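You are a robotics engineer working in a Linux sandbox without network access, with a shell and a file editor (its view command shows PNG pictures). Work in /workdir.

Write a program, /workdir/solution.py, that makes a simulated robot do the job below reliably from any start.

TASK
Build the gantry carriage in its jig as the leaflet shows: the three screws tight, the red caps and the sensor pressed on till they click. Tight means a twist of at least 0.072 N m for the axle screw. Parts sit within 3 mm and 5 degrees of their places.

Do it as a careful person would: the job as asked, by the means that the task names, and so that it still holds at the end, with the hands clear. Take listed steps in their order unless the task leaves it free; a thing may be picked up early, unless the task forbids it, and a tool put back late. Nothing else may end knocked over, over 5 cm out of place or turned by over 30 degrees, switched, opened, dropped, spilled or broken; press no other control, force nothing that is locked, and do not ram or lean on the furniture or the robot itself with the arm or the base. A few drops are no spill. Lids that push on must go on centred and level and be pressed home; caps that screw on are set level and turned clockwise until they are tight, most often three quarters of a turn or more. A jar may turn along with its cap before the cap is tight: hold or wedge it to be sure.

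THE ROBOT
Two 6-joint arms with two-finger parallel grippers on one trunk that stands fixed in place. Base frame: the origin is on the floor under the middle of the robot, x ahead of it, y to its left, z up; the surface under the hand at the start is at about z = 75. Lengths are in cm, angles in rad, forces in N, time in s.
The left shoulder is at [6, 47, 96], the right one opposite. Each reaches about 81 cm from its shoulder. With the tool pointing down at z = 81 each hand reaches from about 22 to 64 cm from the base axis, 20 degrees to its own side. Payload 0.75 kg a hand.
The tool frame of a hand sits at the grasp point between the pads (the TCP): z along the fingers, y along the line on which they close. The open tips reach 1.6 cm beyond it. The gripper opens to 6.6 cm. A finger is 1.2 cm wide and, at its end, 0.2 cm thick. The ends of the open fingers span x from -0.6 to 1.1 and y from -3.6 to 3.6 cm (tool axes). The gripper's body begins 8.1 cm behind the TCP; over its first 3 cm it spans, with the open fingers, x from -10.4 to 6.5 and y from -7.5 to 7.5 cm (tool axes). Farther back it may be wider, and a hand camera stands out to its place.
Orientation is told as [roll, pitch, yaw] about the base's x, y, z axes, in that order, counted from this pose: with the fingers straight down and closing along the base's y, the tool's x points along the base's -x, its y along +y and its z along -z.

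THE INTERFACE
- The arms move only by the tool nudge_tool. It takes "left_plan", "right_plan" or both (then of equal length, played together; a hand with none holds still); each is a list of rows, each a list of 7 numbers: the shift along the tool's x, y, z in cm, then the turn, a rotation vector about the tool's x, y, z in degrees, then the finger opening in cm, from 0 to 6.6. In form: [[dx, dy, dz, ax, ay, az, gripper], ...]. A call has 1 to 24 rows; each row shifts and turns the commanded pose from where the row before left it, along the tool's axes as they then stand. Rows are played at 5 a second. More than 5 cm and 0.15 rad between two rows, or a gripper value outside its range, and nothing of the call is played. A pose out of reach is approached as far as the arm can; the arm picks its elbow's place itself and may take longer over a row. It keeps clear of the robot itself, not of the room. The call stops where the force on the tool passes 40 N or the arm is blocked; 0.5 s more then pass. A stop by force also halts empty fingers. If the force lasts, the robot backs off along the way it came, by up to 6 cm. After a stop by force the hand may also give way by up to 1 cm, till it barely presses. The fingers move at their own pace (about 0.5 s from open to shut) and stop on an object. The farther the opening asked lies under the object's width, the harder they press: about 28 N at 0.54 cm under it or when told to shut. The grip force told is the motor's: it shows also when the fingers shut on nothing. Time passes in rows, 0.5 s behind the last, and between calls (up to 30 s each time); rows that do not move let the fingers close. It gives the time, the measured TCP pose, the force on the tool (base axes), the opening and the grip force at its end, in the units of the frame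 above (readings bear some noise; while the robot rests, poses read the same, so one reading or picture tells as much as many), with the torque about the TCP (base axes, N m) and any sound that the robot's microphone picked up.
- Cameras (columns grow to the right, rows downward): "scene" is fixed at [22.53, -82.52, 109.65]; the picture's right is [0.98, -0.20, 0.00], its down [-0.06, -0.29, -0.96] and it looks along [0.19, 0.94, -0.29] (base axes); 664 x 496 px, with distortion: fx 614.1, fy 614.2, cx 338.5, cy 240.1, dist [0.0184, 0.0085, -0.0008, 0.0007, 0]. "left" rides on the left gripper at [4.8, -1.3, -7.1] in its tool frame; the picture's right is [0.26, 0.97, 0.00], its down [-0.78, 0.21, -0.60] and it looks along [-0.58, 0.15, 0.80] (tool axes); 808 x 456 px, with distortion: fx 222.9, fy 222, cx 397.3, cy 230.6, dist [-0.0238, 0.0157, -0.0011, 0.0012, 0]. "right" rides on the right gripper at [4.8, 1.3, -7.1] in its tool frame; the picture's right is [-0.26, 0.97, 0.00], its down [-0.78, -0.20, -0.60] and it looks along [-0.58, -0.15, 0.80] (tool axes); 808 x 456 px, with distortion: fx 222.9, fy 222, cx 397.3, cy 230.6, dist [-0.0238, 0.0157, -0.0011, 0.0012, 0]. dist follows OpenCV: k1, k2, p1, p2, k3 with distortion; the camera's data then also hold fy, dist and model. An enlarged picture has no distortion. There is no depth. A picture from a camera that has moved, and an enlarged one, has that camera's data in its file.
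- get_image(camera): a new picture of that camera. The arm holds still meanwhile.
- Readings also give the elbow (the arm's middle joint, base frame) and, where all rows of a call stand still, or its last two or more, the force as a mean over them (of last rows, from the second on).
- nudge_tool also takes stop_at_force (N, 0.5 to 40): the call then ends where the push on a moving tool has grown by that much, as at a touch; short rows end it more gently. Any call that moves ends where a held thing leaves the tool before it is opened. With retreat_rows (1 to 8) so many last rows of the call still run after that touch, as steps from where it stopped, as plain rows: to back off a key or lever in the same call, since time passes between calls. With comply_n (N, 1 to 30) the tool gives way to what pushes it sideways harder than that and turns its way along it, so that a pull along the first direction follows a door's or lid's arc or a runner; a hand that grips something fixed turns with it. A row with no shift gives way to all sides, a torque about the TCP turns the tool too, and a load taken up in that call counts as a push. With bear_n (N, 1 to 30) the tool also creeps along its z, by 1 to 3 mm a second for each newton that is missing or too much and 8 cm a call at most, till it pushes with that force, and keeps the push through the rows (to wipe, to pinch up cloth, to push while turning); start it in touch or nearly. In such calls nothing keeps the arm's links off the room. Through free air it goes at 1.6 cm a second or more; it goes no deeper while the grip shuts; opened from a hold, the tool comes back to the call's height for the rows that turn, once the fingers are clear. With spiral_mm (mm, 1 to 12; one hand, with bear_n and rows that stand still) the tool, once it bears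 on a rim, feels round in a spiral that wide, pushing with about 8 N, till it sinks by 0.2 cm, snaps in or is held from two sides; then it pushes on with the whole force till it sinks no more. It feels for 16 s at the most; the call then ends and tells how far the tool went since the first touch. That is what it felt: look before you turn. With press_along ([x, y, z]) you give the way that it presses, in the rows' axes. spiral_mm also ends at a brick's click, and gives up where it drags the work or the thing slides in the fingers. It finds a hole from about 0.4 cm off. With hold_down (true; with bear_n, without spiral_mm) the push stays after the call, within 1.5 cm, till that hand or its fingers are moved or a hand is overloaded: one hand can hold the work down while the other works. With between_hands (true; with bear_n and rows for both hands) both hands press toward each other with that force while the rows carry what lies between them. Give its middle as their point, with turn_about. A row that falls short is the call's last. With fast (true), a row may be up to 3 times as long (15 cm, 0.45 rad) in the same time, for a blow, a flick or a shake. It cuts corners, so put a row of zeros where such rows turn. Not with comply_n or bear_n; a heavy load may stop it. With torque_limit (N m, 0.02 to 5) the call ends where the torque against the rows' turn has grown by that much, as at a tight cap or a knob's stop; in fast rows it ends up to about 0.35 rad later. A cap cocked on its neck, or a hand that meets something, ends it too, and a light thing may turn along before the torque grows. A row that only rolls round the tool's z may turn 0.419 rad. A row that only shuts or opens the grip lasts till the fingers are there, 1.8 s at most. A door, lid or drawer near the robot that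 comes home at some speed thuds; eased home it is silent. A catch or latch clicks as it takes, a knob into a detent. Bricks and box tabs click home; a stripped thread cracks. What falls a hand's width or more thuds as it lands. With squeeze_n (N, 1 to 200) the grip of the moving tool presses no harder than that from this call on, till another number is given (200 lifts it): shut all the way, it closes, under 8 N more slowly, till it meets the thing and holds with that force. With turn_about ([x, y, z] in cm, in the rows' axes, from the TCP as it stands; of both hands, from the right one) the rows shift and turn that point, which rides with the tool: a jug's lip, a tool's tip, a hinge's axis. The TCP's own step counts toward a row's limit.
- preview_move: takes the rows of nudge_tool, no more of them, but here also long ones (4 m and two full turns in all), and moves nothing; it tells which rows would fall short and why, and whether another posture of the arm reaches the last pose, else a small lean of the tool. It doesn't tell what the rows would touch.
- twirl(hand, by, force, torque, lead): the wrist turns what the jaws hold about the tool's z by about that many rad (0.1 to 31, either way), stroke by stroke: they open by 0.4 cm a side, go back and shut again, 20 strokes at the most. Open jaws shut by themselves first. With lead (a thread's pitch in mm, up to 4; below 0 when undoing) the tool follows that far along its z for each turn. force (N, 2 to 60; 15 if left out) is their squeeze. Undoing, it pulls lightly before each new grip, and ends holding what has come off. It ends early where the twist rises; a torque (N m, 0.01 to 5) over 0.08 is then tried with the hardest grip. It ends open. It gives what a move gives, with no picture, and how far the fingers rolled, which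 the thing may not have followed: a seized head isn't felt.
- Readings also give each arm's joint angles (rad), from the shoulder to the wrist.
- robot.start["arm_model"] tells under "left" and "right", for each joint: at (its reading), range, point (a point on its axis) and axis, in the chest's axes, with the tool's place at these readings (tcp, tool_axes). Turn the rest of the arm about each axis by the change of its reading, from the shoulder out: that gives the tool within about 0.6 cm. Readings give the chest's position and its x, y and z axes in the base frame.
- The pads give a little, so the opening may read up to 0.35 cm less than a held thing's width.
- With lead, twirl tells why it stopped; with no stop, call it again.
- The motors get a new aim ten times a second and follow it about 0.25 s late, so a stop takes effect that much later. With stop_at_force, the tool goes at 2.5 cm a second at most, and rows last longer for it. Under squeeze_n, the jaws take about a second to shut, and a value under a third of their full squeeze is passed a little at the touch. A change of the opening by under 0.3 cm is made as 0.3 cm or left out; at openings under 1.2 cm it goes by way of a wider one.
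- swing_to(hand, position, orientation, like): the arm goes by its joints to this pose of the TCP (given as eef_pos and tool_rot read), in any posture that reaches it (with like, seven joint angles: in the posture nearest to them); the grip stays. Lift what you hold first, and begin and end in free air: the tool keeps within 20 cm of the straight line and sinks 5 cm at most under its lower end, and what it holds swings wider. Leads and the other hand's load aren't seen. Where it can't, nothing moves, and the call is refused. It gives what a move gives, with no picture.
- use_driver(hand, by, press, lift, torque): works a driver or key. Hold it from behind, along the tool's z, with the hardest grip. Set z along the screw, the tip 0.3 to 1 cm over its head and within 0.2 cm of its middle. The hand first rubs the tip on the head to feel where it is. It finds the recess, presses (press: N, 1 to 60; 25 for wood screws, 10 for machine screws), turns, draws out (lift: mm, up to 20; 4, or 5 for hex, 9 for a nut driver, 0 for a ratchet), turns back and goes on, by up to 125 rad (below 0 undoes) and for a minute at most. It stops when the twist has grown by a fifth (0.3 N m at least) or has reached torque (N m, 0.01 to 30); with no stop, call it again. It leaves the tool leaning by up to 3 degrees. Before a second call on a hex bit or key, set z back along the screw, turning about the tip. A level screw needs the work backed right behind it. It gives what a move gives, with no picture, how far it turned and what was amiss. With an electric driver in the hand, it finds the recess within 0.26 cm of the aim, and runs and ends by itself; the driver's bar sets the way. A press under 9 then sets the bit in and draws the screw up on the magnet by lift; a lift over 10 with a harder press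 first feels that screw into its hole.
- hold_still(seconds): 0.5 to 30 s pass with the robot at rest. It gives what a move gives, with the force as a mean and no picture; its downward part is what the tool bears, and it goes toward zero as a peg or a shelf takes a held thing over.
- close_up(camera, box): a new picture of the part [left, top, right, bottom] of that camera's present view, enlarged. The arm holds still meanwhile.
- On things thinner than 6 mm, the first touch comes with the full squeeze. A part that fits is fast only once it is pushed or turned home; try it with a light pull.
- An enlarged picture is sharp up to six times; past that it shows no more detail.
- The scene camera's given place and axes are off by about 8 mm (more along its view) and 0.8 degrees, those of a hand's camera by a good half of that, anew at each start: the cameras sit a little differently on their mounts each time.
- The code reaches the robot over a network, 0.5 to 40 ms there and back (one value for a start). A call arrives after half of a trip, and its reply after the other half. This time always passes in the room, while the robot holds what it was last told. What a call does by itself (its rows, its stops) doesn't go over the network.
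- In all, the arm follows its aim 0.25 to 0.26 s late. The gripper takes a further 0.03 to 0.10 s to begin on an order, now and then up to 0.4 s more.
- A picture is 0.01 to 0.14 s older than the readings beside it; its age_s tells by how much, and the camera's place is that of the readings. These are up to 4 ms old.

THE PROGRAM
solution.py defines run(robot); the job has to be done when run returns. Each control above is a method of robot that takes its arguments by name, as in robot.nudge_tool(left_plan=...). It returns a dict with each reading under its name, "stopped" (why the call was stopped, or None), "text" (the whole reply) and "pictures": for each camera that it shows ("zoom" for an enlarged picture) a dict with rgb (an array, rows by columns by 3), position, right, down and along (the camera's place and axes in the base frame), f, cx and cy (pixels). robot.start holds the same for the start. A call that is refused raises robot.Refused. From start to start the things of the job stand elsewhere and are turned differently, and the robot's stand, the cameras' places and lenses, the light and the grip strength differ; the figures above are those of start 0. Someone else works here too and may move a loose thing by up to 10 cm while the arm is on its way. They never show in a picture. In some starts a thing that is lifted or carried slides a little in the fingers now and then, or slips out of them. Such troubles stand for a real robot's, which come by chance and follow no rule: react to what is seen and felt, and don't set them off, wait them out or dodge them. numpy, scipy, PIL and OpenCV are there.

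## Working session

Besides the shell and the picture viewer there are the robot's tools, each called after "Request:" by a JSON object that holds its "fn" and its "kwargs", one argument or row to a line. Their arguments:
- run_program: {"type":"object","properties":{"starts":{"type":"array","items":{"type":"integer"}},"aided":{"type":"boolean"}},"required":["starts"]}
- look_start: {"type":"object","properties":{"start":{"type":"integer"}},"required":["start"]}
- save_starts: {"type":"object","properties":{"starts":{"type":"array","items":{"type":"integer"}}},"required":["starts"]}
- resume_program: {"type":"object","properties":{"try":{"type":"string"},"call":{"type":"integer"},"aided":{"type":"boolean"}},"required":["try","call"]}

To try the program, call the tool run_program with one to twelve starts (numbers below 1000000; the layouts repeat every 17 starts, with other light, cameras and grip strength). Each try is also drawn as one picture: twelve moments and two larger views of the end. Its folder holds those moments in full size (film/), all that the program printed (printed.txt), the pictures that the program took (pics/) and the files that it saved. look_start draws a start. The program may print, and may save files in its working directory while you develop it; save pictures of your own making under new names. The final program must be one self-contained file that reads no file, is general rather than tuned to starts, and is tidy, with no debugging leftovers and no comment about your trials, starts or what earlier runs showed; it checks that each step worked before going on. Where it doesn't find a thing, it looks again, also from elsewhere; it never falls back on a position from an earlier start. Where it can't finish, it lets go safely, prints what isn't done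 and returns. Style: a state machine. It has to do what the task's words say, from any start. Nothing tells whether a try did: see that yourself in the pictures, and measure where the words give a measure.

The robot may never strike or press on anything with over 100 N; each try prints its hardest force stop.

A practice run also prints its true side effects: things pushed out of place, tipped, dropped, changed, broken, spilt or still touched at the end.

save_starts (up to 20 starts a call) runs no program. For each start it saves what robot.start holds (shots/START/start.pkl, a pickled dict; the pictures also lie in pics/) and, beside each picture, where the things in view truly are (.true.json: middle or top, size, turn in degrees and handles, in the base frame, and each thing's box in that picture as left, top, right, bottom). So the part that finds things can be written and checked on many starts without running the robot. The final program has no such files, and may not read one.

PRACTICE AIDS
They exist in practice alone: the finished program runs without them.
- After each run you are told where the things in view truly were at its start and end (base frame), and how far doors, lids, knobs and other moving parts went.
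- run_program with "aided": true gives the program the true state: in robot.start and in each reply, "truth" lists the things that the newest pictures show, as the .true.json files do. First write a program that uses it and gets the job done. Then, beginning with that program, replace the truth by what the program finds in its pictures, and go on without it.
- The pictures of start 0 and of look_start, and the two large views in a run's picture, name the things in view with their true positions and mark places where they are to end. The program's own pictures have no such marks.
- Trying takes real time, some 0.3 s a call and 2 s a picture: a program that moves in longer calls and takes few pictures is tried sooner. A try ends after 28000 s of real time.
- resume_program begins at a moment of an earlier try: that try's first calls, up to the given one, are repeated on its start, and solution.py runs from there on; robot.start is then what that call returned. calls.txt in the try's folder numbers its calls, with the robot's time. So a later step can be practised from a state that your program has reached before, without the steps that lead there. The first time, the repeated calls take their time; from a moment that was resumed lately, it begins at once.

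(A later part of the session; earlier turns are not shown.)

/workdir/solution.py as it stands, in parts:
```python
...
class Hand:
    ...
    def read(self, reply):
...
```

```bash
cd /workdir/dev; cat src/30_pictures.py; cat src/60_bench.py
```

```text
# --------------------------------------------------------------------------------------- pictures

@dataclass
class Match:
    """Where a shape was found in a picture, the share of its edges that showed, and the fit's covariance."""
    pose: np.ndarray
    score: float
    covariance: np.ndarray = None


def bulk(mask, radius):
    """The parts of a mask that a disc of this radius sweeps inside it, also across the picture's border."""
    rim = int(radius) + 1
    core = cv2.distanceTransform(np.pad(mask.astype(np.uint8), rim, 'edge'), cv2.DIST_L2, 5) > radius
    return cv2.distanceTransform((~core).astype(np.uint8), cv2.DIST_L2, 5)[rim:-rim, rim:-rim] < 1.05 * radius + 2


class Picture:
    """A picture of a hand's camera, placed in the room by that hand's present calibration."""

    def __init__(self, hand, data):
        self.hand, self.joints, self.opening = hand, hand.joints, hand.opening
        self.data = data  # DEV
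        self.rgb = cv2.GaussianBlur(data['rgb'].astype(np.float32), (0, 0), 0.8)
        self.size = np.array(self.rgb.shape[1::-1])
        self.focal = np.array([data['f'], data.get('fy', data['f'])], float)
        self.centre = np.array([data['cx'], data['cy']], float)
        self.distortion = np.array(data.get('dist', np.zeros(5)), float)
        self.calibration = None

    @property
    def tool(self):
        if self.calibration is not self.hand.calibration:
            self.calibration = self.hand.calibration
            self.tool_pose = self.hand.true_pose(self.joints)
        return self.tool_pose

    @property
    def camera(self):
        return self.tool @ self.hand.mount()

    def pixels(self, points):
        local = apply(invert(self.camera), points)
        x, y = np.moveaxis(local[..., :2] / np.maximum(local[..., 2:], 0.01), -1, 0)
        k1, k2, p1, p2, _ = self.distortion
        r2 = np.minimum(x * x + y * y, 6)
        gain = 1 + k1 * r2 + k2 * r2 * r2
        return np.stack([x * gain + 2 * p1 * x * y + p2 * (r2 + 2 * x * x),
                         y * gain + 2 * p2 * x * y + p1 * (r2 + 2 * y * y)], -1) * self.focal + self.centre

    def on_level(self, pixels, z):
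        """Where the rays of these pixels meet the level z."""
        lens = np.array([[self.focal[0], 0, self.centre[0]], [0, self.focal[1], self.centre[1]], [0, 0, 1]])
        flat = cv2.undistortPoints(np.asarray(pixels, float).reshape(-1, 1, 2), lens, self.distortion)[:, 0]
        rays = np.c_[flat, np.ones(len(flat))] @ self.camera[:3, :3].T
        eye = origin(self.camera)
        return eye + rays * ((z - eye[2]) / np.minimum(rays[:, 2], -1e-3))[:, None]

    def contains(self, pixels, border=4):
        return ((pixels >= border) & (pixels < self.size - border)).all(-1)

    def sample(self, image, pixels):
        return cv2.remap(image, pixels.astype(np.float32), None, cv2.INTER_LINEAR, borderMode=cv2.BORDER_REPLICATE)

    def screens(self, margin=0.15):
        """The hand's own fingers, as things that hide edges."""
        return [(fingers(self.opening), self.tool, margin)]

    def silhouette(self, things, grow=0):
        """The mask of these shapes, each given with its pose."""
        mask = np.zeros(self.rgb.shape[:2], np.uint8)
        for shape, pose, *_ in things:
            for solid in shape.solids:
                corners = self.pixels(apply(pose, solid))
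                ahead = apply(invert(self.camera) @ pose, solid)[:, 2].min() > 0.5
                if ahead or self.contains(corners, -200).any():
                    cv2.fillConvexPoly(mask, cv2.convexHull(np.clip(corners, -2e4, 2e4).round().astype(np.int32)), 1)
        return cv2.dilate(mask, np.ones((2 * grow + 1,) * 2, np.uint8)) > 0

    @cached_property
    def own_fingers(self):
        return self.silhouette(self.screens(), 6).astype(np.uint8)

    @cached_property
    def tint(self):
        """Red and blue against green, as logarithms."""
        logs = np.log(self.rgb + 6)
        return logs[..., [0, 2]] - logs[..., [1]]

    @cached_property
    def strangeness(self):
        """How far each pixel is from showing the green mat: above 1 it shows something else."""
        green = (self.tint[..., 0] < -0.25) & (abs(self.tint[..., 1] + 0.25) < 0.25)
        if green.sum() < 500:
            return np.full(green.shape, 2, np.float32)
        return np.maximum(norm(self.tint - np.median(self.tint[green], 0), axis=2) / 0.2,
                          0.3 * np.median(self.rgb[green, 1]) / (self.rgb[..., 1] + 1))

    def slide_onto(self, shape, pose, play, glossy=False, ground=False, hidden=False):
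        """Slides a shape over the bench, by so many cm at most, to cover best what is not mat.

        Of a glossy shape only the top counts, for its sides mirror the mat. The mask of further ground counts as mat,
        and that of what is hidden does not count.
        Returns the slide, and the shares of the shape and of its surroundings that then show as mat.
        """
        eye, solids = origin(self.camera), [apply(pose, solid) for solid in shape.solids]
        green = -0.75 - 5 * self.tint[..., 0] if glossy else np.maximum(1.5 - self.strangeness, ground)
        for points in solids if glossy else ():
            points[:, 2] = points[:, 2].max()
        level, cell = solids[0][:, 2].mean(), min(0.05 + 0.01 * np.ptp(shape.points), 0.2)
        drop = level - eye[2]
        shadows = [(eye + (points - eye) * drop / np.minimum(points[:, 2:] - eye[2], 0.3 * drop))[:, :2]
                   for points in solids]
        corner, reach = np.vstack(shadows).min(0) - 6 * cell, int(play / cell)
        inside = np.zeros((np.ptp(np.vstack(shadows), axis=0) / cell + 13).astype(int), np.float32)
        for shadow in shadows:
            outline = cv2.convexHull((16 * (shadow - corner)[:, ::-1] / cell).astype(np.int32))
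            cv2.fillConvexPoly(inside, outline, 1, cv2.LINE_8, 4)
        around = cv2.dilate(inside, cv2.getStructuringElement(cv2.MORPH_ELLIPSE, (11, 11))) - inside
        grid = corner + cell * (np.moveaxis(np.indices(np.add(inside.shape, 2 * reach)), 0, -1) - reach)
        pixels = self.pixels(np.insert(grid, 2, level, axis=2))
        shown = (self.contains(pixels, 1) & (self.sample(self.own_fingers | hidden, pixels) == 0)).astype(np.float32)
        mat = shown * np.clip(self.sample(green, pixels), 0, 1)
        slides = cell * (np.moveaxis(np.indices((2 * reach + 1,) * 2), 0, -1) - reach)
        votes = cv2.matchTemplate(shown / 2 - mat, inside / inside.sum() - around / around.sum(), cv2.TM_CCORR)
        best = np.unravel_index((votes - 0.02 * norm(slides, axis=2)).argmax(), votes.shape)
        shares = (cv2.matchTemplate(mat, region, cv2.TM_CCORR)[best] / region.sum() for region in (inside, around))
        return np.r_[slides[best], 0], *shares

    def blobs(self, level, known, sweep):
        """The things on the mat outside the known mask, each with its outline on the bench and its colour's name.

        With a sweep, regions that hold a disc of so many cm are left out, so that what touches them shows by itself.
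        """
        mask = cv2.morphologyEx((self.strangeness > 1).astype(np.uint8), cv2.MORPH_CLOSE, np.ones((3, 3))) & ~known
        if sweep:
            mask &= ~(self.own_fingers | bulk(mask, sweep * self.focal[0] / (origin(self.camera)[2] - level)))
        _, labels, boxes, _ = cv2.connectedComponentsWithStats(mask)
        for label, (left, top, width, height, area) in enumerate(boxes[1:], 1):
            if area >= 6 and self.contains(np.array([[left, top], [left + width, top + height]]), 2).all():
                rows, columns = np.nonzero(labels[top:top + height, left:left + width] == label)
                outline = cv2.convexHull(np.c_[columns + left, rows + top].astype(np.int32))[:, 0]
                yield self.on_level(outline, level), self.colour_name((rows + top, columns + left))

    def colour_name(self, region):
        """The colour of what is not mat in a region of the picture."""
        colours = self.rgb[region][self.strangeness[region] > 1]
        if not len(colours):
            return None
        red, green, blue = colours.mean(0)
        tests = dict(red=red > 1.4 * green, blue=blue > 1.6 * red and blue > 1.15 * green, yellow=red > 1.3 * blue,
                     black=np.percentile(colours, 75) < 0.45 * np.median(self.rgb[self.strangeness < 1, 1]), grey=True)
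        return next(name for name, passed in tests.items() if passed)

    def edge_points(self, shape, pose, screens):
        """Visible edge points of a shape, with their pixels, outward normals in the picture and colours."""
        eye = origin(self.camera)
        points, along, outward, colours = shape.visible_edges(apply(invert(pose), eye), 4 / self.focal[0])
        pixels = self.pixels(apply(pose, points))
        keep = self.contains(pixels)
        for screen, where, margin in screens:
            keep[keep] = ~screen.hides(apply(invert(where), eye), apply(invert(where) @ pose, points[keep]), margin)
        along, outward = (self.pixels(apply(pose, points + 1e-3 * d)) - pixels for d in (along, outward))
        normals = along[:, ::-1] * [1, -1] / (norm(along, axis=1)[:, None] + 1e-12)
        normals *= np.sign((normals * outward).sum(1))[:, None]
        return points[keep], pixels[keep], normals[keep], colours[keep]

    def edge_strength(self, pixels, normals, colours, reach):
        """The fitting colour step along each normal, from -reach to +reach pixels."""
        offsets = np.arange(-reach - 1, reach + 2)
        profile = self.sample(self.rgb, pixels[:, None] + offsets[:, None] * normals[:, None])
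        step = (profile[:, :-2] - profile[:, 2:]) / 2
        return np.where(colours.any(1)[:, None], (step * colours[:, None]).sum(2), norm(step, axis=2) / 2)

    def nearest_edges(self, pixels, normals, colours, reach):
        """The pixel of the best edge along each normal, and how far it can be trusted."""
        strength = self.edge_strength(pixels, normals, colours, reach)
        offsets = np.arange(1 - reach, reach)
        before, at, after = strength[:, :-2], strength[:, 1:-1], strength[:, 2:]
        peaks = np.maximum(at, 0) * ((at >= before) & (at > after))
        best = np.arange(len(pixels)), (np.sqrt(peaks) * np.exp(-0.8 * (offsets / reach) ** 2)).argmax(1)
        fine = 0.5 * (before - after)[best] / np.minimum((before - 2 * at + after)[best], -1e-6)
        offset = offsets[best[1]] + np.clip(fine, -0.5, 0.5)
        return pixels + offset[:, None] * normals, np.clip((peaks[best] - 2) / 6, 0, 1)

    def best_slide(self, pixels, normals, colours, slide):
        """The shift of all edge points together, up to so many pixels, that meets most edges."""
        reach = int(1.5 * slide) + 1
        strength = np.sqrt(np.maximum(self.edge_strength(pixels, normals, colours, reach), 0))
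        strength = cv2.blur(strength.astype(np.float32), (5, 1))
        steps = np.arange(-slide, slide + 1, max(1, slide // 15))
        shifts = np.stack(np.meshgrid(steps, steps), -1).reshape(-1, 2)
        votes = strength[np.arange(len(pixels)), (shifts @ normals.T).round().astype(int) + reach].mean(1)
        return shifts[votes.argmax()], votes.max()

    def match(self, shape, guess, sigma, screens=(), pivot=None, reach=12, slide=0):
        """Fits a shape to the edges. Sigma tells how far the guess may be off, in the pivot's frame."""
        pivot = guess if pivot is None else pivot
        inside, prior = invert(pivot) @ guess, np.diag(sigma ** -2.0)
        twist, pose = np.zeros(6), guess

        def step(points, normals, misses, weights):
            local = apply(from_twist(twist) @ inside, points)
            moves = [np.cross(axis, local - twist[3:]) for axis in np.eye(3)] + [0 * local + axis for axis in np.eye(3)]
            pixels = self.pixels(apply(pivot, local + 1e-4 * np.array([0 * local] + moves)))
            slopes = 1e4 * ((pixels[1:] - pixels[0]) * normals).sum(2)
            covariance = invert((slopes * weights) @ slopes.T + prior)
            return covariance @ (slopes @ (weights * misses) - prior @ twist), covariance

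        blur = shape.blur * self.focal[0] / norm(origin(guess) - origin(self.camera))
        spans = [max(round(reach * k), 3, int(2 + blur)) for k in (1, 1, 0.67, 0.5, 0.33, 0, 0)]
        for span in [0] + spans if slide else spans:
            points, pixels, normals, colours = self.edge_points(shape, pose, screens)
            if len(points) < 10:
                return Match(guess, 0.0)
            if span:
                targets, trust = self.nearest_edges(pixels, normals, colours, span)
            else:
                targets, trust = pixels + self.best_slide(pixels, normals, colours, slide)[0], 1
            for width in (1.2 * span, 0.8 * span, 0.55 * span) if span else (None,):
                misses = ((targets - self.pixels(apply(pose, points))) * normals).sum(1)
                weights = 0.15 if width is None else np.maximum(1 - (misses / width) ** 2, 0) ** 2 * (3 / width) ** 2
                change, covariance = step(points, normals, misses, trust * weights * min(1, 60 / len(points)))
                twist = twist + change
                pose = pivot @ from_twist(twist) @ inside
        return Match(pose, float(((abs(misses) < 1 + blur) & (trust > 0.2)).mean()), covariance)

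    def best_match(self, shape, guesses, sigma, **options):
        return max((self.match(shape, guess, sigma, **options) for guess in guesses), key=lambda match: match.score)


class ScrewFinder:
    """Finds a screw on the mat or the jig's dark base, which it mirrors save where it throws the view upward."""
    NORMALS = np.cross(SCREW_FACETS[:, 2] - SCREW_FACETS[:, 0], SCREW_FACETS[:, 3] - SCREW_FACETS[:, 1])
    NORMALS /= norm(NORMALS, axis=1)[:, None]
    RECESS = SCREW_FACETS[:, :, 2].min(1) > SCREW_LENGTH

    def __init__(self, picture, point, screens, jig):
        """Cuts a window of 100 x 100 pixels around a point out of the picture."""
        self.picture, self.jig, self.middle = picture, jig, picture.pixels(point)
        self.scale = 25 * norm(point - origin(picture.camera)) / picture.focal[0]  # window pixels per pixel
        window = self.middle + (np.stack(np.meshgrid(np.arange(100), np.arange(100)), -1) - 50) / self.scale
        hidden = picture.silhouette([*screens, (JIG_TOP, jig)], 3)
        base = picture.silhouette([(JIG_BASE, jig)]) & ~hidden
        shine, red = np.clip(picture.strangeness - 0.5, 0, 1), picture.rgb[..., 0]
        if base.any():
            near = ndimage.distance_transform_edt(~base) < 15 / self.scale
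            shine[near] *= np.clip(2.5 * (red[near] / (np.median(red[base]) + 1) - 1.25), 0, 1)
        self.shown = 1 - picture.sample((hidden | bulk(shine > 0.5, 17 / self.scale)).astype(np.float32), window)
        self.seen = cv2.GaussianBlur(picture.sample(shine, window), (0, 0), 1.2) * self.shown

    def draw(self, pose):
        """How a screw at this pose would shine in the window."""
        view = SCREW.middle - apply(invert(pose), origin(self.picture.camera))
        facing = self.NORMALS @ view / norm(view)
        rising = (view / norm(view) - 2 * facing[:, None] * self.NORMALS) @ pose[2, :3]
        shade = np.where(self.RECESS, 1, np.clip(0.5 + 2 * rising, 0, 1))
        pixels = self.picture.pixels(apply(pose, SCREW_FACETS))
        corners = (16 * (100 + 2 * self.scale * (pixels - self.middle))).astype(np.int32)
        drawn = np.zeros((200, 200), np.float32)
        for k in np.flatnonzero(facing < 0)[::1 if view[2] < 0 else -1]:
            cv2.fillConvexPoly(drawn, corners[k], float(shade[k]), cv2.LINE_8, 4)
        return cv2.GaussianBlur(drawn, (0, 0), 2.4)[::2, ::2]

    def difference(self, pose):
        drawn = self.draw(pose)
        ends = apply(invert(self.jig) @ pose, np.outer((0, SCREW_LENGTH), UP))[:, :2]
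        tip_on_base, head_on_base = (abs(ends) < JIG_BASE.points.max(0)[:2]).all(1)
        unlikely = head_on_base or tip_on_base != (pose[2, 2] < 0)  # only the base can raise its tip
        wrong = (drawn * self.shown - self.seen) ** 2 + 0.4 * (drawn * (1 - self.shown)) ** 2
        return wrong.sum() / ((drawn ** 2).sum() + (self.seen ** 2).sum() + 1e-6) + 0.12 * unlikely

    def slid(self, guess):
        """The guess, slid to where it covers most of what shines."""
        drawn = self.draw(guess)[22:78, 22:78].copy()
        votes = (2 * cv2.matchTemplate(self.seen, drawn, cv2.TM_CCORR)
                 - cv2.matchTemplate(self.shown, drawn ** 2, cv2.TM_CCORR))
        slide = (np.array(cv2.minMaxLoc(votes)[3]) - 22) / self.scale
        before, after = self.picture.on_level([self.middle, self.middle + slide], origin(guess)[2])
        return min(guess, shift(after - before) @ guess, key=self.difference)

    def refined(self, guess):
        pivot = shift(apply(guess, SCREW.middle))

        def moved(move):
            return pivot @ shift([move[0], move[1], 0]) @ turn(2, move[2]) @ invert(pivot) @ guess

        fit = minimize(lambda move: self.difference(moved(move)), np.zeros(3), method='Nelder-Mead',
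                       options=dict(initial_simplex=0.2 * np.eye(4, 3), xatol=0.005, fatol=0.001))
        return Match(moved(fit.x), 1 - 1.5 * fit.fun)

    def best_match(self, guesses):
        likely = sorted(map(self.slid, guesses), key=self.difference)[:3]
        return max(map(self.refined, likely), key=lambda match: match.score)


# ------------------------------------------------------------------------------------------ bench

class Carving:
    """Finds what else stands on the bench. A cell is free if the mat shows through it, or two unlike backgrounds do."""
    CORNER, COUNT = np.array([18.0, -62.0]), (66, 124, 23)
    MAT, PALE, WOOD, OTHER = 1, 2, 4, 8

    def __init__(self, level):
        self.cells = np.moveaxis(np.indices(self.COUNT), 0, -1) + np.r_[self.CORNER + 0.5, level + 0.3]
        self.shown = np.zeros(self.COUNT, np.uint8)
        self.views = np.zeros(self.COUNT, int)

    def add(self, picture, known):
        """Notes what shows through each cell, leaving out the mask of the known things."""
        red, blue = np.moveaxis(picture.tint, 2, 0)
        telling = ~known & ~picture.silhouette(picture.screens(), 20)
        bright = telling & (picture.rgb[..., 1] > 95)
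        state = (self.OTHER * telling).astype(np.uint8)
        for code, mask, size in ((self.PALE, bright & (np.hypot(red, blue) < 0.15), 5),
                                 (self.WOOD, bright & (abs(red - 0.25) < 0.17) & (abs(blue + 0.45) < 0.2), 5),
                                 (self.MAT, picture.strangeness < 1, 3)):
            state[cv2.erode(mask.astype(np.uint8), np.ones((size, size))) > 0] = code
        undecided = self.shown & self.MAT == 0
        pixels = picture.pixels(self.cells[undecided])
        ahead = apply(invert(picture.camera), self.cells[undecided])[:, 2] > 3
        columns, rows = np.clip(pixels.round(), 0, picture.size - 1).astype(int).T
        seen = state[rows, columns] * (picture.contains(pixels) & ahead)
        self.shown[undecided] |= seen
        self.views[undecided] += seen > 0

    def heights(self, things):
        """How high it may be on each square of the bench, apart from the places of these known things."""
        explained = np.zeros(self.COUNT[:2], bool)
        for shape, pose in things:
            planes = ConvexHull(apply(pose, shape.points)[:, :2]).equations
            explained |= (self.cells[:, :, 0, :2] @ planes[:, :2].T + planes[:, 2]).max(2) < 1.3
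        bare = self.shown[:, :, 0] & self.MAT > 0
        standing = (bare.cumsum(0) > 8) & ~bare & ~explained & (self.views[:, :, 0] >= 2)  # behind some of the mat
        unlike = self.shown & (self.PALE | self.WOOD) == self.PALE | self.WOOD
        solid = (self.shown & self.MAT == 0) & ~unlike & (self.views >= 2)
        heights = np.full(bare.shape, 2.0)
        for layer in range(2, self.COUNT[2]):
            heights[solid[:, :, layer] & (layer - heights < np.where(heights > 5, 7, 2))] = layer + 1
        standing = ndimage.binary_opening(standing, np.ones((2, 2)))
        rows = np.indices(bare.shape)[0]
        behind_front = rows - np.maximum.accumulate(rows * ~standing, 0)
        wooden = ndimage.binary_dilation(standing & (self.shown[:, :, 0] & self.WOOD > 0), iterations=2)
        heights = np.where(wooden, heights, np.minimum(heights, 1.5 + 1.5 * behind_front))  # the leaflet leans back
        return ndimage.grey_closing(standing * heights, (1, 5))


class Bench:
    """What is known of the bench: the jig and its fittings, the parts and the room that other things take up."""

    def __init__(self, jig):
        self.jig, self.level = jig, origin(jig)[2]
        self.fittings = {shape: jig @ place for shape, place in JIG_FITTINGS}
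        self.parts = []
        self.carving = Carving(self.level)
        self.jig_slide = np.eye(4)  # how the last scan saw the jig displaced

    def loose(self, kind=None):
        """The loose parts, the surest first."""
        return sorted((part for part in self.parts if not part.fitted and kind in (None, part.kind)),
                      key=lambda part: -part.credit)

    def things(self, without=(), jig_slide=np.eye(4)):
        return [(JIG, jig_slide @ self.jig), *self.fittings.items()] + [
            (part.kind.shape, jig_slide @ part.pose if part.fitted else part.pose)
            for part in self.parts if part not in without]

    def screens(self, picture, without=None):
        """The things that may hide the edges of another."""
        return picture.screens() + [(shape, pose, 0.03) for shape, pose in self.things() if shape is not without]

    @staticmethod
    def in_plain_view(eye, point):
        return norm(eye - point) < 46 and angle_between(eye - point, UP) < deg(52)

    def follow(self, picture):
        """Puts the known things where this picture shows them, and forgets those that are gone."""
        eye = origin(picture.camera)
        self.jig_slide = shift(picture.slide_onto(JIG, self.jig, 1.0)[0])
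        for shape, place in JIG_FITTINGS:
            if shape in self.fittings:
                slide, inside, _ = picture.slide_onto(shape, self.jig @ place, 1.2)
                self.fittings[shape] = shift(slide) @ self.jig @ place
                if inside > 0.6:
                    del self.fittings[shape]
        covered = picture.own_fingers | picture.silhouette([(JIG, self.jig_slide @ self.jig), *self.fittings.items()])
        followed = []
        for part in sorted(self.loose(), key=lambda part: part.kind is SCREW):
            rim = picture.pixels(part.middle + circle(0.7 * part.kind.radius + 0.3, 0, corners=12))
            if (self.in_plain_view(eye, part.middle) and picture.contains(rim).all()
                    and not picture.sample(covered, rim[None]).any()):
                slide, inside, around = picture.slide_onto(part.kind.shape, part.pose, 1.2,
                                                           hidden=picture.silhouette(followed))
                if inside > 0.96:
                    self.parts.remove(part)
                elif around > 0.45:
                    part.pose = shift(slide) @ part.pose
                    followed.append((part.kind.shape, part.pose))

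    def scan(self, hand, sweep=None):
        """Takes a picture with an empty hand, follows the known things and identifies the new ones."""
        picture = hand.look()
        self.follow(picture)
        known = picture.silhouette(self.things(jig_slide=self.jig_slide), 2)
        for outline, colour in picture.blobs(self.level + 0.5, known, sweep):
            centre, size, angle = cv2.minAreaRect(outline[:, :2].astype(np.float32))
            place = np.r_[centre, self.level]
            taken = any(norm((part.middle - place)[:2]) < part.kind.radius + 0.2 for part in self.loose())
            kinds = [kind for kind in KINDS if colour in (kind.colour, 'grey') and min(size) > kind.radius - 1
                     and 0.5 * kind.radius < max(size) < 2.6 * kind.radius + 2]
            if kinds and not taken and self.in_plain_view(origin(picture.camera), place):
                self.identify(hand, kinds, place, deg(angle))
        self.carving.add(picture, picture.silhouette(self.things(jig_slide=self.jig_slide), 4))

    def identify(self, hand, kinds, place, yaw):
        """Tries these kinds of part on an enlarged picture of a place. One that fits must lie free on the mat."""
        picture = hand.zoom(place + lathe([(max(kind.radius for kind in kinds) + 1, z) for z in (0, 2)]))
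        unknown = ~picture.silhouette(self.things(jig_slide=self.jig_slide) + picture.screens())
        base = picture.silhouette([(JIG_BASE, self.jig_slide @ self.jig)])
        for kind in kinds:
            guesses = kind.guesses(place, yaw)
            region = unknown & picture.silhouette([(kind.shape, guess) for guess in guesses])
            if picture.colour_name(region) != kind.colour:
                continue
            match = self.locate(picture, kind, guesses, 1.0)
            around = picture.slide_onto(kind.shape, match.pose, 0, ground=kind is SCREW and base)[2]
            found = Part(kind, kind.settled(match.pose, self.level), credit=match.score * around)
            colour = picture.colour_name(picture.silhouette([(kind.shape, match.pose)]) & (picture.own_fingers == 0))
            print('    identify %s %.2f %.2f' % (kind.name, match.score, around), found.middle, colour)  # DEV
            if match.score > kind.least_score and around > (0.6 if kind is SCREW else 0.4) and colour == kind.colour:
                rivals = [part for part in self.loose() if norm(part.middle - found.middle) < 0.9]
                if all(part.kind is kind or part.credit < found.credit for part in rivals):
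                    self.parts = [part for part in self.parts if part not in rivals] + [found]
                return

    def confirm(self, hand, part):
        """Corrects the place of a part by an enlarged picture, or forgets it; tells whether it is there."""
        kind = part.kind
        picture = hand.zoom(part.middle + lathe([(kind.radius + 1.5, z) for z in (-0.8, 0.8)]))
        match = self.locate(picture, kind, [part.pose], 1.0)
        print('    confirmed %.2f' % match.score, 10 * (origin(match.pose) - origin(part.pose)))  # DEV
        part.pose = kind.settled(match.pose, self.level)
        if match.score < kind.least_score - 0.07:
            self.parts.remove(part)
        return part in self.parts

    def locate(self, picture, kind, guesses, doubt):
        """The best match of a part that lies on the bench, within so many cm of one of the guesses."""
        if kind is SCREW:
            return self.locate_screw(picture, guesses)
        if kind is SENSOR:
            slides = [picture.slide_onto(kind.shape, guess, doubt, glossy=True) for guess in guesses]
            best = np.argmax([around - 2 * inside for _, inside, around in slides])
            pivot = shift(apply(guesses[best], kind.middle))
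            guesses = shift(slides[best][0]) @ pivot @ turn(2, deg([0, -7, 7])) @ invert(pivot) @ guesses[best]
            doubt = 0.15
        pivot = shift(apply(guesses[0], kind.middle))
        pixels = picture.focal[0] / norm(origin(pivot) - origin(picture.camera))
        sigma = spread((0.1, 0.1, 0.1 if kind.folds == ROUND else 15), (doubt, doubt, 0.15))
        screens = picture.screens() + [(shape, pose, 0.1) for shape, pose in self.fittings.items()]
        return picture.best_match(kind.shape, guesses, sigma, screens=screens, pivot=pivot,
                                  reach=int(np.clip(0.1 * kind.radius * pixels, 4, 20)), slide=int(doubt * pixels))

    def locate_screw(self, picture, guesses):
        """Finds a screw by its shading. From close by, its edges then tell how far away it is."""
        (_, jig), *things = self.things(jig_slide=self.jig_slide)
        screens = picture.screens() + [thing for thing in things if thing[0] is not SCREW_SHAPE]
        match = ScrewFinder(picture, apply(guesses[0], SCREW.middle), screens, jig).best_match(guesses)
        sight = apply(match.pose, SCREW.middle) - origin(picture.camera)
        if norm(sight) < 18:
            exact = picture.best_match(SCREW_SHAPE, shift(np.outer((0, -0.03, 0.03), sight)) @ match.pose,
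                                       spread((0.1, 0.1, 5), (0.4, 0.4, 0.25)), screens=picture.screens(0.08),
                                       pivot=shift(apply(match.pose, SCREW.middle)), reach=8)
            print('    edges %.2f' % exact.score, 10 * (origin(exact.pose) - origin(match.pose)))  # DEV
            if exact.score > 0.6 and abs(origin(exact.pose - match.pose)[2]) < 0.45:
                return Match(exact.pose, max(match.score, exact.score))
        return match
```

```bash
cd /workdir/runs/079_start286; ls; cat printed.txt | head -30; ls pics | wc -l; grep -n "close_up\|get_image" calls.txt | tail -90 | cut -c1-110 | head -50
```

```text
calls.txt
film
film.png
pics
printed.txt
solution.py
axle screw in the rear left post: the axle screw is not in its place
Not done: axle screw in the front post; taking the electric driver; tightening the rear left screw; tightening the rear right screw; tightening the front screw; putting the electric driver back; belt idler on the left pin; belt idler on the right pin; home sensor; idler cap on the left pin; idler cap on the right pin
746
922:922 1044.2 s get_image
925:925 1047.5 s get_image
926:926 1047.5 s close_up
927:927 1047.6 s close_up
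928:928 1047.7 s close_up
931:931 1053.0 s get_image
934:934 1055.3 s get_image
935:935 1055.3 s close_up
938:938 1058.9 s get_image
939:939 1058.9 s close_up
942:942 1061.9 s get_image
943:943 1062.0 s close_up
944:944 1062.0 s close_up
947:947 1064.6 s get_image
956:956 1075.3 s get_image
959:959 1077.8 s get_image
960:960 1077.9 s close_up
963:963 1081.7 s get_image
964:964 1081.7 s close_up
967:967 1084.4 s get_image
968:968 1084.5 s close_up
971:971 1087.2 s get_image
972:972 1087.3 s close_up
975:975 1089.4 s get_image
978:978 1092.7 s get_image
981:981 1098.0 s get_image
984:984 1100.3 s get_image
985:985 1100.4 s close_up
986:986 1100.5 s close_up
989:989 1104.1 s get_image
990:990 1104.2 s close_up
993:993 1106.9 s get_image
996:996 1109.4 s get_image
1001:1001 1116.6 s get_image
1002:1002 1116.7 s close_up
1003:1003 1116.7 s close_up
1004:1004 1116.8 s close_up
1007:1007 1119.3 s get_image
1010:1010 1123.0 s get_image
1011:1011 1123.1 s close_up
1014:1014 1125.6 s get_image
1017:1017 1127.9 s get_image
1018:1018 1128.0 s close_up
1021:1021 1130.3 s get_image
1022:1022 1130.4 s close_up
1025:1025 1133.7 s get_image
1028:1028 1139.0 s get_image
1029:1029 1139.1 s close_up
1030:1030 1139.2 s close_up
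1033:1033 1141.5 s get_image
```

```bash
cd /workdir/dev; cat dbg.py; cat src/80_survey.py; cat src/65_room.py
```

```text
# development helpers (not part of the final program)
import os,sys,pickle,time,io,copy,traceback,zlib,builtins; sys.path.insert(0,'/workdir/dev')
import sol
from sol import *
np.set_printoptions(precision=2,suppress=True,linewidth=220)
LOG=[]; TEXT=[]; LIVE=[]; T0=time.time()
def log(*a):
    f=io.StringIO(); builtins.print(*a,file=f); TEXT.append(f.getvalue()); LIVE and LIVE[0].write(f.getvalue())
sol.print=log
_init=Picture.__init__
def init(self,hand,data):
    _init(self,hand,data)
    if data is not hand.lens:
        d=dict(data); os.makedirs('img',exist_ok=True); cv2.imwrite('img/%d.jpg'%len(LOG),d['rgb'],[cv2.IMWRITE_JPEG_QUALITY,98,cv2.IMWRITE_JPEG_SAMPLING_FACTOR,cv2.IMWRITE_JPEG_SAMPLING_FACTOR_444]); d['rgb']=None
        self.index=len(LOG); LOG.append(dict(hand=hand.name,joints=hand.joints,opening=hand.opening,data=d,cal=hand.calibration,fits=[],time=hand.reply['time_s']))
        log('      pic #%d'%self.index)
Picture.__init__=init
NAMES={id(s):k.name for k in (*KINDS,DRIVER) for s in (k.shape,k.close_shape)}; NAMES[id(JIG)]='jig'
def note(self,name,m):
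    if hasattr(self,'index'): LOG[self.index]['fits'].append((name,m.pose,m.score))
    return m
_match=Picture.match; _ms=ScrewFinder.best_match
Picture.match=lambda self,shape,*a,**k: note(self,NAMES.get(id(shape),'fingers'),_match(self,shape,*a,**k))
ScrewFinder.best_match=lambda self,*a,**k: note(self.picture,'axle screw',_ms(self,*a,**k))
FR=[]; WALL=[]; TRUTH=[]; LIMIT=[900]
_learn=Friction.learn; _follow=Hand.follow
def follow(self,postures,push=None,stride=3.5):
    before=self.joints; aim0=self.aim; _follow(self,postures,push,stride)
    FR.append(dict(hand=self.name,before=before,aim0=aim0,after=self.joints,aim=self.aim,push=push,want=postures[-1]-self.correction(self.joints),prev=postures[-2]-self.correction(self.joints) if len(postures)>1 else before,load=self.arm.load(self.joints),time=self.reply['time_s'],force=self.force))
Hand.follow=follow
SC=[0]
def SCENE(A,name,pose,half=42):
    if not SC[0]: return
    s=A.robot.start['pictures'].get('scene') or SC[1]; p=origin(pose)-np.array(s['position']); x=p@s['right']/(p@s['along'])*s['f']+s['cx']; y=p@s['down']/(p@s['along'])*s['f']+s['cy']
    r=A.robot.close_up(camera='scene',box=[int(max(x-half*1.33,0)),int(max(y-half,0)),int(min(x+half*1.33,663)),int(min(y+half,495))])['pictures']['zoom']
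    n='sc%02d%s'%(SC[0],name); SC[0]+=1; cv2.imwrite(n+'.png',r['rgb'][:,:,::-1]); pickle.dump({k:v for k,v in r.items() if k!='rgb'},open(n+'.pkl','wb')); log('      scene',n)
sol.SCENE=SCENE
class Proxy:
    def __init__(s,robot,calls=0): s.robot=robot; s.calls=calls; s.start=robot.start; s.Refused=robot.Refused; s.time=0
    def __getattr__(s,name):
        def f(**k):
            if time.time()-T0>LIMIT[0]: raise RuntimeError('watchdog')
            s.calls+=1; t0=time.time(); r=getattr(s.robot,name)(**k); WALL.append((s.calls,name,r.get('time_s',s.time)-s.time,time.time()-t0)); s.time=r.get('time_s',s.time)
            if r.get('truth') and r.get('pictures'): t=r['truth']; TRUTH.append((len(LOG),s.calls,t['things'] if isinstance(t,dict) else t))
            odd=[l for l in r['text'].splitlines() if not l.startswith(('time_s','left_','right_','chest ','left joints','right joints','stops so far','stopped in'))] if name in('nudge_tool','swing_to','hold_still') else []
            if odd or r['stopped']: log('      !!',s.calls,(r['stopped'] or '')[:70],odd)
            return r
        return f
class P(pickle.Pickler):
    def persistent_id(s,o):
        if isinstance(o,Proxy): return 'robot'
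        if isinstance(o,Kind): return 'K'+o.name
        if isinstance(o,Shape) and o in dict(JIG_FITTINGS): return 'F%d'%list(dict(JIG_FITTINGS)).index(o)
        if isinstance(o,State): return 'S'+o.name
class U(pickle.Unpickler):
    def persistent_load(s,i): return s.proxy if i=='robot' else JIG_FITTINGS[int(i[1])][0] if i[0]=='F' else State.__members__.get(i[1:],State.HOOK) if i[0]=='S' else next(k for k in (*KINDS,DRIVER) if k.name==i[1:])
def dump(A):
    for h in A.hands: h.reply={k:v for k,v in h.reply.items() if k!='pictures'}; h.lens['rgb']=np.zeros_like(h.lens['rgb'])
    c=A.bench.carving; cells=c.cells; c.cells=None
    f=io.BytesIO(); P(f).dump(A); c.cells=cells; return zlib.compress(f.getvalue(),1)
def load(run,call,proxy=None):
    u=U(io.BytesIO(zlib.decompress(pickle.load(open(f'/workdir/runs/{run}/marks.pkl','rb'))[call]))); u.proxy=proxy; A=u.load()
    A.bench.carving.cells=Carving(A.bench.level).cells
    S={x.name:x for x in leaflet()}; A.steps=list(S.values())[list(S).index(A.steps[0].name):] if A.steps else []; A.step=A.step and S[A.step.name]
    class R0: start=pickle.load(open(f'/workdir/runs/{run}/data.pkl','rb'))['start']
    F=Assembly(R0)
    if 'hand' not in vars(A) and A.move: A.hand,A.part=A.move.hand,A.move.part
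    for h in A.hands:
        if h.friction.state.shape!=Friction().state.shape: h.friction=Friction()
    for new,old in ((F,A),*zip(F.hands,A.hands)):
        for k,v in vars(new).items():
            if not hasattr(old,k): setattr(old,k,v)
    return A
def drive(robot,resume=None,until=lambda A:False,extra=None,pre=None):
    LIVE.append(open('log.txt','w',buffering=1))
    R=Proxy(robot,resume[-1] if resume else 0); marks={}; A=load(*resume[:2],R) if resume else Assembly(R)
    if resume and len(resume)>2:
        for h in A.hands: h.read(robot.start); h.aim=h.resting_aim()
    if resume:
        for h in A.hands: h.reply['time_s']=0
    SC.append(pickle.load(open(f'/workdir/runs/{resume[0]}/data.pkl','rb'))['start']['pictures']['scene'] if resume else None); robot.start.setdefault('pictures',{})
    if pre: pre(A)
    try:
        while A.state is not State.DONE and not until(A):
            if A.bench: marks[R.calls]=dump(A)
            log(A.state.name,'call',R.calls,'t',R.time,'w',round(time.time()-T0),A.step.name if A.step and A.state.name in('PLAN','TAKE_STANCE','AIM_DRIVER') else '')
            A.advance()
        if extra: marks[R.calls]=dump(A); log('EXTRA call',R.calls); extra(A)
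    except Trouble as e: log('TROUBLE',e)
    except Exception: log(traceback.format_exc()[-900:])
    finally:
        pickle.dump(marks,open('marks.pkl','wb')); pickle.dump(FR,open('fr.pkl','wb')); pickle.dump(WALL,open('wall.pkl','wb'))
        start=dict(robot.start)
        if resume: start=pickle.load(open(f'/workdir/runs/{resume[0]}/data.pkl','rb'))['start']
        pickle.dump(dict(pics=LOG,start=start,truth=TRUTH,**(dict(parts=[(p.kind.name,p.pose) for p in A.bench.parts],jig=A.bench.jig,heights=A.bench.carving.heights(A.bench.things())) if A.bench else dict(jig=None))),open('data.pkl','wb'))
        print('left',len(A.steps),A.state.name,'calls',R.calls,'cpu',round(time.process_time()),'wall',round(time.time()-T0),'recov',sum(t.startswith('RECOVER') for t in TEXT),'|',TEXT[-1].strip()[-150:])
def watch(A,names=('wobble_towards','set_fingers','rise','settle')):
    SC[0]=1
    for n in names:
        def wrap(f,n=n):
            def g(self,*a,**k):
                r=f(self,*a,**k); p=apply(self.pose,TIP); log('    after',n,'opening',self.opening)
                self.zoom(p+lathe([(1.5,-2),(1.5,1)])); SCENE(A,n[:3],shift(p),half=30); return r
            return g
        setattr(Hand,n,wrap(getattr(Hand,n)))
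def trace_release(A):
    f=Hand.set_fingers
    def g(self,o):
        p=apply(self.pose,TIP); log('    before opening',self.opening,self.force,self.reply[self.name+'_ft_torque'])
        try: f(self,o)
        finally: log('    after opening',self.opening,self.force,'moved',10*(apply(self.pose,TIP)-p))
    Hand.set_fingers=g
def snap(A,n):
    h=A.hand; SC[0]=SC[0] or 1; p=apply(h.pose,TIP); h.zoom(apply(A.move.target,lathe([(1.5,0),(1.5,2.5)]))); SCENE(A,n,lifted(A.move.target,1),half=22)
def trace_release2(A):
    trace_release(A); f=Assembly.let_go
    def g(self):
        snap(A,'pre'); f(self); snap(A,'open')
        for k in range(3):
            self.hand.rise(0.4); log('   rose',self.hand.force,10*self.hand.miss(A.move.target@A.move.grasp.pose,TIP)[3:]); snap(A,'up')
    Assembly.let_go=g
def variantB(A):
    trace_release(A); f=Assembly.let_go; fi=Assembly.feel_in
    def feel(self,tool):
        hand, point, lead_in = self.hand, origin(self.in_hand), self.step.lead_in
        hand.settle(lifted(tool, lead_in + 0.25), point, across=0.12, height=0.12, tries=3)
        clear=apply(invert(self.in_hand),fingers(0.85).points)[:,2].min()-PLATE_TOP; up=max(0.2-clear,0); log('    clear',clear)
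        if hand.wobble_towards(lifted(tool, lead_in - 0.45), point, 0.1) > 0.22: return False
        snap(A,'in')
        hand.settle(lifted(tool,up),point,across=0.06,height=0.1,tries=3,push=0); hand.rest()
        return True
    Assembly.feel_in=feel
    def g(self):
        snap(A,'pre'); f(self); snap(A,'open')
        self.hand.rise(0.8); snap(A,'up')
    Assembly.let_go=g
# ----------------------------------------------------------------------------------------- survey

SURVEY_HEIGHT = BENCH_TOP + 26
WORK_MIDDLE = np.array([42.0, 0.0, BENCH_TOP])
# A view is given by the swing of the lean away from the arm's line, that lean and the hand's spin, in degrees.
JIG_VIEWS = ((0, 20, 0), (30, 25, -70), (-30, 25, 70), (0, 35, 150))
BENCH_VIEWS = (((34, 38), (0, 0, 0)), ((58, 38), (0, 20, 0)), ((40, 26), (0, 10, 60)), ((30, 10), (0, 15, 0)),
               ((46, 6), (0, 20, 0)), ((58, 8), (0, 30, 0)), ((56, 22), (0, 30, -60)), ((68, 20), (0, 25, 90)),
               ((66, 36), (0, 12, 90)), ((64, -2), (0, 32, 90)), ((40, 24), (0, 0, 90)), ((26, 30), (0, 0, 90)))


def overlooking(hand, point, height, view):
    """A posture at this height of the tool, with the point in the camera's free view."""
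    swing, lean, spin = deg(view)
    attitude = pointing(heading(point - hand.arm.shoulder) + hand.side * swing, lean) @ turn(2, hand.side * spin)
    sight, eye = apply(attitude, [-0.12, 0, 1]), origin(attitude @ hand.mount())
    return hand.arm.solve(moved_to(attitude, point - eye - sight * (point[2] - height - eye[2]) / sight[2]))


def parked(hand):
    return hand.arm.solve(shift([29, 45 * hand.side, SURVEY_HEIGHT + 2]) @ pointing(0))


def glide(hand, posture):
    """Goes to a posture above everything on the bench and comes to rest; tells whether it is in reach."""
    if not np.isfinite(hand.arm.strain(posture)):
        return False
    hand.follow([posture])
    hand.rest()
    return True


def sight_fingers(hand, calibration):
    """Finds the hand's own fingers, first in the whole picture and then in an enlarged one."""
    hand.set_fingers(4.0)
    shape, picture = fingers(hand.opening), hand.look()
    rough = picture.best_match(shape, picture.tool @ shift(np.outer(np.linspace(-1.2, 1.2, 7), UP)), spread(0.7, 0.5),
                               slide=35, reach=6)
    picture = hand.zoom(apply(rough.pose, fingers(4.0, 2.5).points))
    guesses = shift(np.outer((0, -0.04, 0.04), apply(rough.pose, TIP) - origin(picture.camera))) @ rough.pose
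    match = picture.best_match(shape, guesses, spread(0.7, 0.4), slide=30, reach=40)
    if match.score > 0.9:
        calibration.add(picture, match, of_jig=False)


def calibrate(hands):
    """Calibrates both hands and returns the jig's pose."""
    calibration = Calibration(hands)
    for hand in hands:
        hand.anchor(max(SURVEY_HEIGHT + 1 - origin(hand.pose)[2], 0))
        glide(hand, parked(hand))
    for hand in hands:
        for place, view in BENCH_VIEWS:
            sight_fingers(hand, calibration)
            if calibration.count(hand, of_jig=False):
                break
            glide(hand, overlooking(hand, np.r_[place[0], place[1] * hand.side, BENCH_TOP], SURVEY_HEIGHT, view))
        hand.grip = 0.0
        for attempt, view in enumerate(2 * JIG_VIEWS):
            found = calibration.jig is not None
            middle = origin(calibration.jig) if found else WORK_MIDDLE + [0, 4 * attempt * hand.side, 0]
            if glide(hand, overlooking(hand, middle, SURVEY_HEIGHT, view)):
                picture = hand.zoom(middle + lathe([(13, 0), (13, 4)])) if found else hand.look()
                if match := spot_jig(picture, BENCH_TOP):
                    calibration.add(picture, match)
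            if calibration.count(hand, of_jig=True) >= len(JIG_VIEWS):
                break
        glide(hand, parked(hand))
        if calibration.count(hand, of_jig=True) < 2 or not calibration.count(hand, of_jig=False):
            raise Trouble(f'the {hand.name} hand could not be calibrated on the jig')
    calibration.solve()
    return calibration


def survey(hands, bench, offset=(0, 0), sweep=None):
    """Scans the whole bench. The hands begin and end parked."""
    for hand in hands:
        hand.grip = 0.0
        for place, view in BENCH_VIEWS:
            point = np.r_[np.add(place, offset) * (1, hand.side), bench.level]
            if glide(hand, overlooking(hand, point, SURVEY_HEIGHT, view)):
                bench.scan(hand, sweep)
        glide(hand, parked(hand))


# ------------------------------------------------------------------------------------------- room

def cloud(points, beside, below):
    """Points with the room that each needs sideways and underneath."""
    return np.c_[points, np.full((len(points), 2), (beside, below))]


def lattice(*spans):
    return np.array(list(itertools.product(*(np.linspace(a, b, 2 + int((b - a) / 2.6)) for a, b in spans))))


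def gripper_cloud(hand, opening, tight=False):
    """The surface of a hand's fingers, body and camera in its tool frame, with the usual or the least margins."""
    layers = []
    for depth in (0, 0.3, 0.7, 1.2, 1.8, 2.5, 3.3, 4.2, 5.2, 6.3, 7.5, 8.7):
        corners = finger_section(depth, opening)
        finger = np.vstack([corners, (corners[:2] + corners[2:]) / 2])
        layers.append(cloud(np.vstack([finger, finger * [1, -1, 1]]), min(0.12 + 0.1 * depth, 0.7),
                            min(0.15 * depth - 0.05, 0.7)))
    camera = apply(hand.nominal_mount, lattice((-1.1, 1.1), (-1.1, 1.1), (-2.2, 0.3)))
    rail, tail = lattice((-2.6, 2.5), (-7.5, 7.5), (-10, -8.1)), lattice((-10.4, -5), (-2.2, 2.2), (-13, -9.6))
    wrist = np.outer((-14, -17, -20), UP)
    surface = np.vstack(layers + [cloud(np.vstack([camera, rail, tail]), 0.7, 0.8), cloud(wrist, 4, 4)])
    if tight:
        surface[:, 3:] -= np.clip(0.75 * surface[:, 3:], 0, 0.6)
    return surface


class Relief:
    """The room between the things: for every height, the distance to the nearest thing that stands higher."""
    CORNER, CELL = np.array([-4.0, -62.0]), 0.25
    FAR_SIDE = 34  # beyond this the other arm is parked

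    def __init__(self, bench, *without, to_come=()):
        self.level = bench.level
        x, y = np.meshgrid(np.arange(self.CORNER[0], Carving.CORNER[0]), np.arange(-61.5, 62), indexing='ij')
        robot = np.where((abs(abs(y) - 47) < 12) & (x < 14), 22.0, 10.5)
        heights = np.kron(np.vstack([robot, bench.carving.heights(bench.things())]), np.ones((4, 4)))
        solids = [apply(pose, solid) for shape, pose in (*bench.things(without), *to_come) for solid in shape.solids]
        known = np.zeros_like(heights)
        for solid in sorted(solids, key=lambda solid: solid[:, 2].max()):
            corners = 16 * ((solid[:, :2] - self.CORNER) / self.CELL - 0.5)
            cv2.fillConvexPoly(known, cv2.convexHull(corners[:, ::-1].round().astype(np.int32)),
                               round(solid[:, 2].max() - self.level, 1), cv2.LINE_8, 4)
        heights = np.maximum(heights, known)
        self.heights = np.unique(heights)
        self.distances = np.full((len(self.heights) + 1,) + heights.shape, -3, np.float32)
        for distances, height in zip(self.distances[1:], self.heights):
            outside, inside = (cv2.distanceTransform(side.astype(np.uint8), cv2.DIST_L2, 5)
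                               for side in (heights <= height, heights > height))
            distances[:] = outside - np.clip(inside - 1, 0, 3)

    def distance(self, points):
        i, j = (np.clip((points[..., k] - self.CORNER[k]) / self.CELL, 0, self.distances.shape[k + 1] - 1).astype(int)
                for k in (0, 1))
        return self.CELL * self.distances[np.searchsorted(self.heights, points[..., 2] - self.level), i, j]

    def room(self, hand, postures, surface, slack=0.0):
        """How much farther the hand and its forearm could go sideways in each posture; below 0 they may touch."""
        _, _, elbow, wrist, _, _, tool = hand.arm.frames(postures)
        forearm = np.stack([(1 - k) * origin(wrist) + k * origin(elbow) for k in (0.2, 0.4, 0.6)], -2)
        points = np.concatenate([apply(tool, surface[:, :3]), forearm], -2)
        beside, below = np.vstack([surface[:, 3:], np.full((3, 2), 5.0)]).T[:, None] + np.reshape(slack, (-1, 1))
        points[..., 2] -= below
        return (np.minimum(self.distance(points), self.FAR_SIDE + hand.side * points[..., 1]) - beside).min(-1)

    def route(self, hand, target, surface):
        """A short and low way to a posture that keeps clear of everything, and the stride to take it with."""
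        ends = np.array([hand.posture, target])
        room_at_ends = min(0, *self.room(hand, ends, surface))

        def corners(postures):
            return apply(hand.arm.pose(postures), np.array([TIP, [-10, 0, -8]]))

        def free(starts, stops, count, squeeze=0.13):
            path = np.linspace(starts, stops, count + 2)[1:-1].reshape(-1, 6)
            from_ends = norm(corners(path)[:, None] - corners(ends), axis=3).max(2).min(1)
            room = self.room(hand, path, surface, np.clip(0.3 * from_ends - 0.5, 0, slack))
            return (room.reshape(count, -1) >= room_at_ends - squeeze).all(0)

        sideways = np.vstack([np.zeros(3), circle(7, 0, corners=8), circle(16, 0, corners=8)])
        offsets = (sideways + np.outer((0, 2.5, 5, 9, 14, 20, 26), UP)[:, None]).reshape(-1, 3)
        swings = np.array([(waist, -shoulder, 0, 0, 0, 0) for waist in (0, -0.1, 0.1) for shoulder in (0.1, 0.25, 0.5)])
        exits = [np.clip(np.vstack([hand.arm.solve(shift(offsets) @ hand.arm.pose(end)), end + swings]),
                         hand.arm.LOWEST, hand.arm.HIGHEST) for end in ends]
        exits = [near[np.isfinite(near).all(1)] for near in exits]
        for slack, squeeze_out, stride in ((1.6, 0.13, 3.5), (0.5, 0.13, 1.2), (0.2, 0.6, 1.0)):
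            first, second = exits[0][free(ends[0], exits[0], 16, squeeze_out)], exits[1][free(ends[1], exits[1], 16)]
            ways = np.stack(np.broadcast_arrays(ends[0], first[:, None], second, ends[1]), 2).reshape(-1, 4, 6)
            ways = ways[norm(np.diff(corners(ways)[:, :, 0], axis=1), axis=2).sum(1).argsort()]
            for batch in np.split(ways, range(20, len(ways), 200)):
                for count in (1, 4, 12):
                    batch = batch[free(batch[:, 1], batch[:, 2], count)]
                for way in batch:
                    if free(way[1], way[2], 80):
                        return way[1:], stride
        raise NoWay(f'the {hand.name} hand has no free way')
```

```bash
cd /workdir; cmp solution.py dev/final_079.py && echo same; cd runs/079_start286; ls pics | sed -n 1,5p; awk '$1+0>=440 && $1+0<=560' calls.txt | cut -c1-70 | grep -n "close_up\|get_image" | head -60
```

```text
same
000_left.json
000_left.png
000_right.json
000_right.png
000_scene.json
3:442 531.7 s close_up
11:450 538.8 s get_image
17:456 551.5 s get_image
18:457 551.7 s close_up
19:458 552.0 s get_image
22:461 554.5 s get_image
23:462 554.6 s close_up
24:463 555.0 s get_image
27:466 562.5 s get_image
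28:467 562.6 s close_up
29:468 562.9 s get_image
33:472 575.4 s get_image
34:473 575.4 s close_up
37:476 577.5 s close_up
48:487 585.9 s close_up
51:490 591.7 s close_up
52:491 592.3 s get_image
62:501 604.6 s get_image
63:502 604.7 s close_up
67:506 610.6 s get_image
68:507 610.7 s close_up
72:511 615.9 s get_image
73:512 616.0 s close_up
78:517 624.2 s get_image
79:518 624.3 s close_up
84:523 628.5 s get_image
87:526 634.5 s get_image
88:527 634.6 s close_up
91:530 636.3 s close_up
101:540 643.6 s close_up
118:557 670.1 s get_image
119:558 670.2 s close_up
```

```bash
cd /workdir; for d in runs/079_start*; do cmp -s solution.py $d/solution.py && s=identical || s=DIFFERENT; echo "$d $s | $(tr '\n' '|' < $d/printed.txt | cut -c1-170)"; done; python3 -c "import ast;ast.parse(open('solution.py').read());print('parses')"; grep -n "open(\|pickle\|# DEV\|truth\|imread\|np.load" solution.py; grep -n "^import\|^from" solution.py
```

```text
runs/079_start282 identical | The carriage is built.|
runs/079_start283 identical | The carriage is built.|
runs/079_start284 identical | axle screw in the rear right post: the fingertips are held up above the mat|The carriage is built.|
runs/079_start285 identical | The carriage is built.|
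runs/079_start286 identical | axle screw in the rear left post: the axle screw is not in its place|Not done: axle screw in the front post; taking the electric driver; tightening the rear left screw; t
runs/079_start287 identical | The carriage is built.|
runs/079_start288 identical | The carriage is built.|
runs/079_start289 identical | The carriage is built.|
runs/079_start290 identical | The carriage is built.|
runs/079_start291 identical | guide wheel on the rear left post: the guide wheel does not sit between the fingers|The carriage is built.|
runs/079_start292 identical | The carriage is built.|
runs/079_start293 identical | The carriage is built.|
parses
10:import itertools
11:from collections import Counter
12:from contextlib import suppress
13:from dataclasses import dataclass, field, replace
14:from enum import Enum, auto
15:from functools import cached_property, partial
17:import cv2
18:import numpy as np
19:from scipy import ndimage
20:from scipy.optimize import least_squares, minimize
21:from scipy.spatial import ConvexHull
22:from scipy.spatial.transform import Rotation
```

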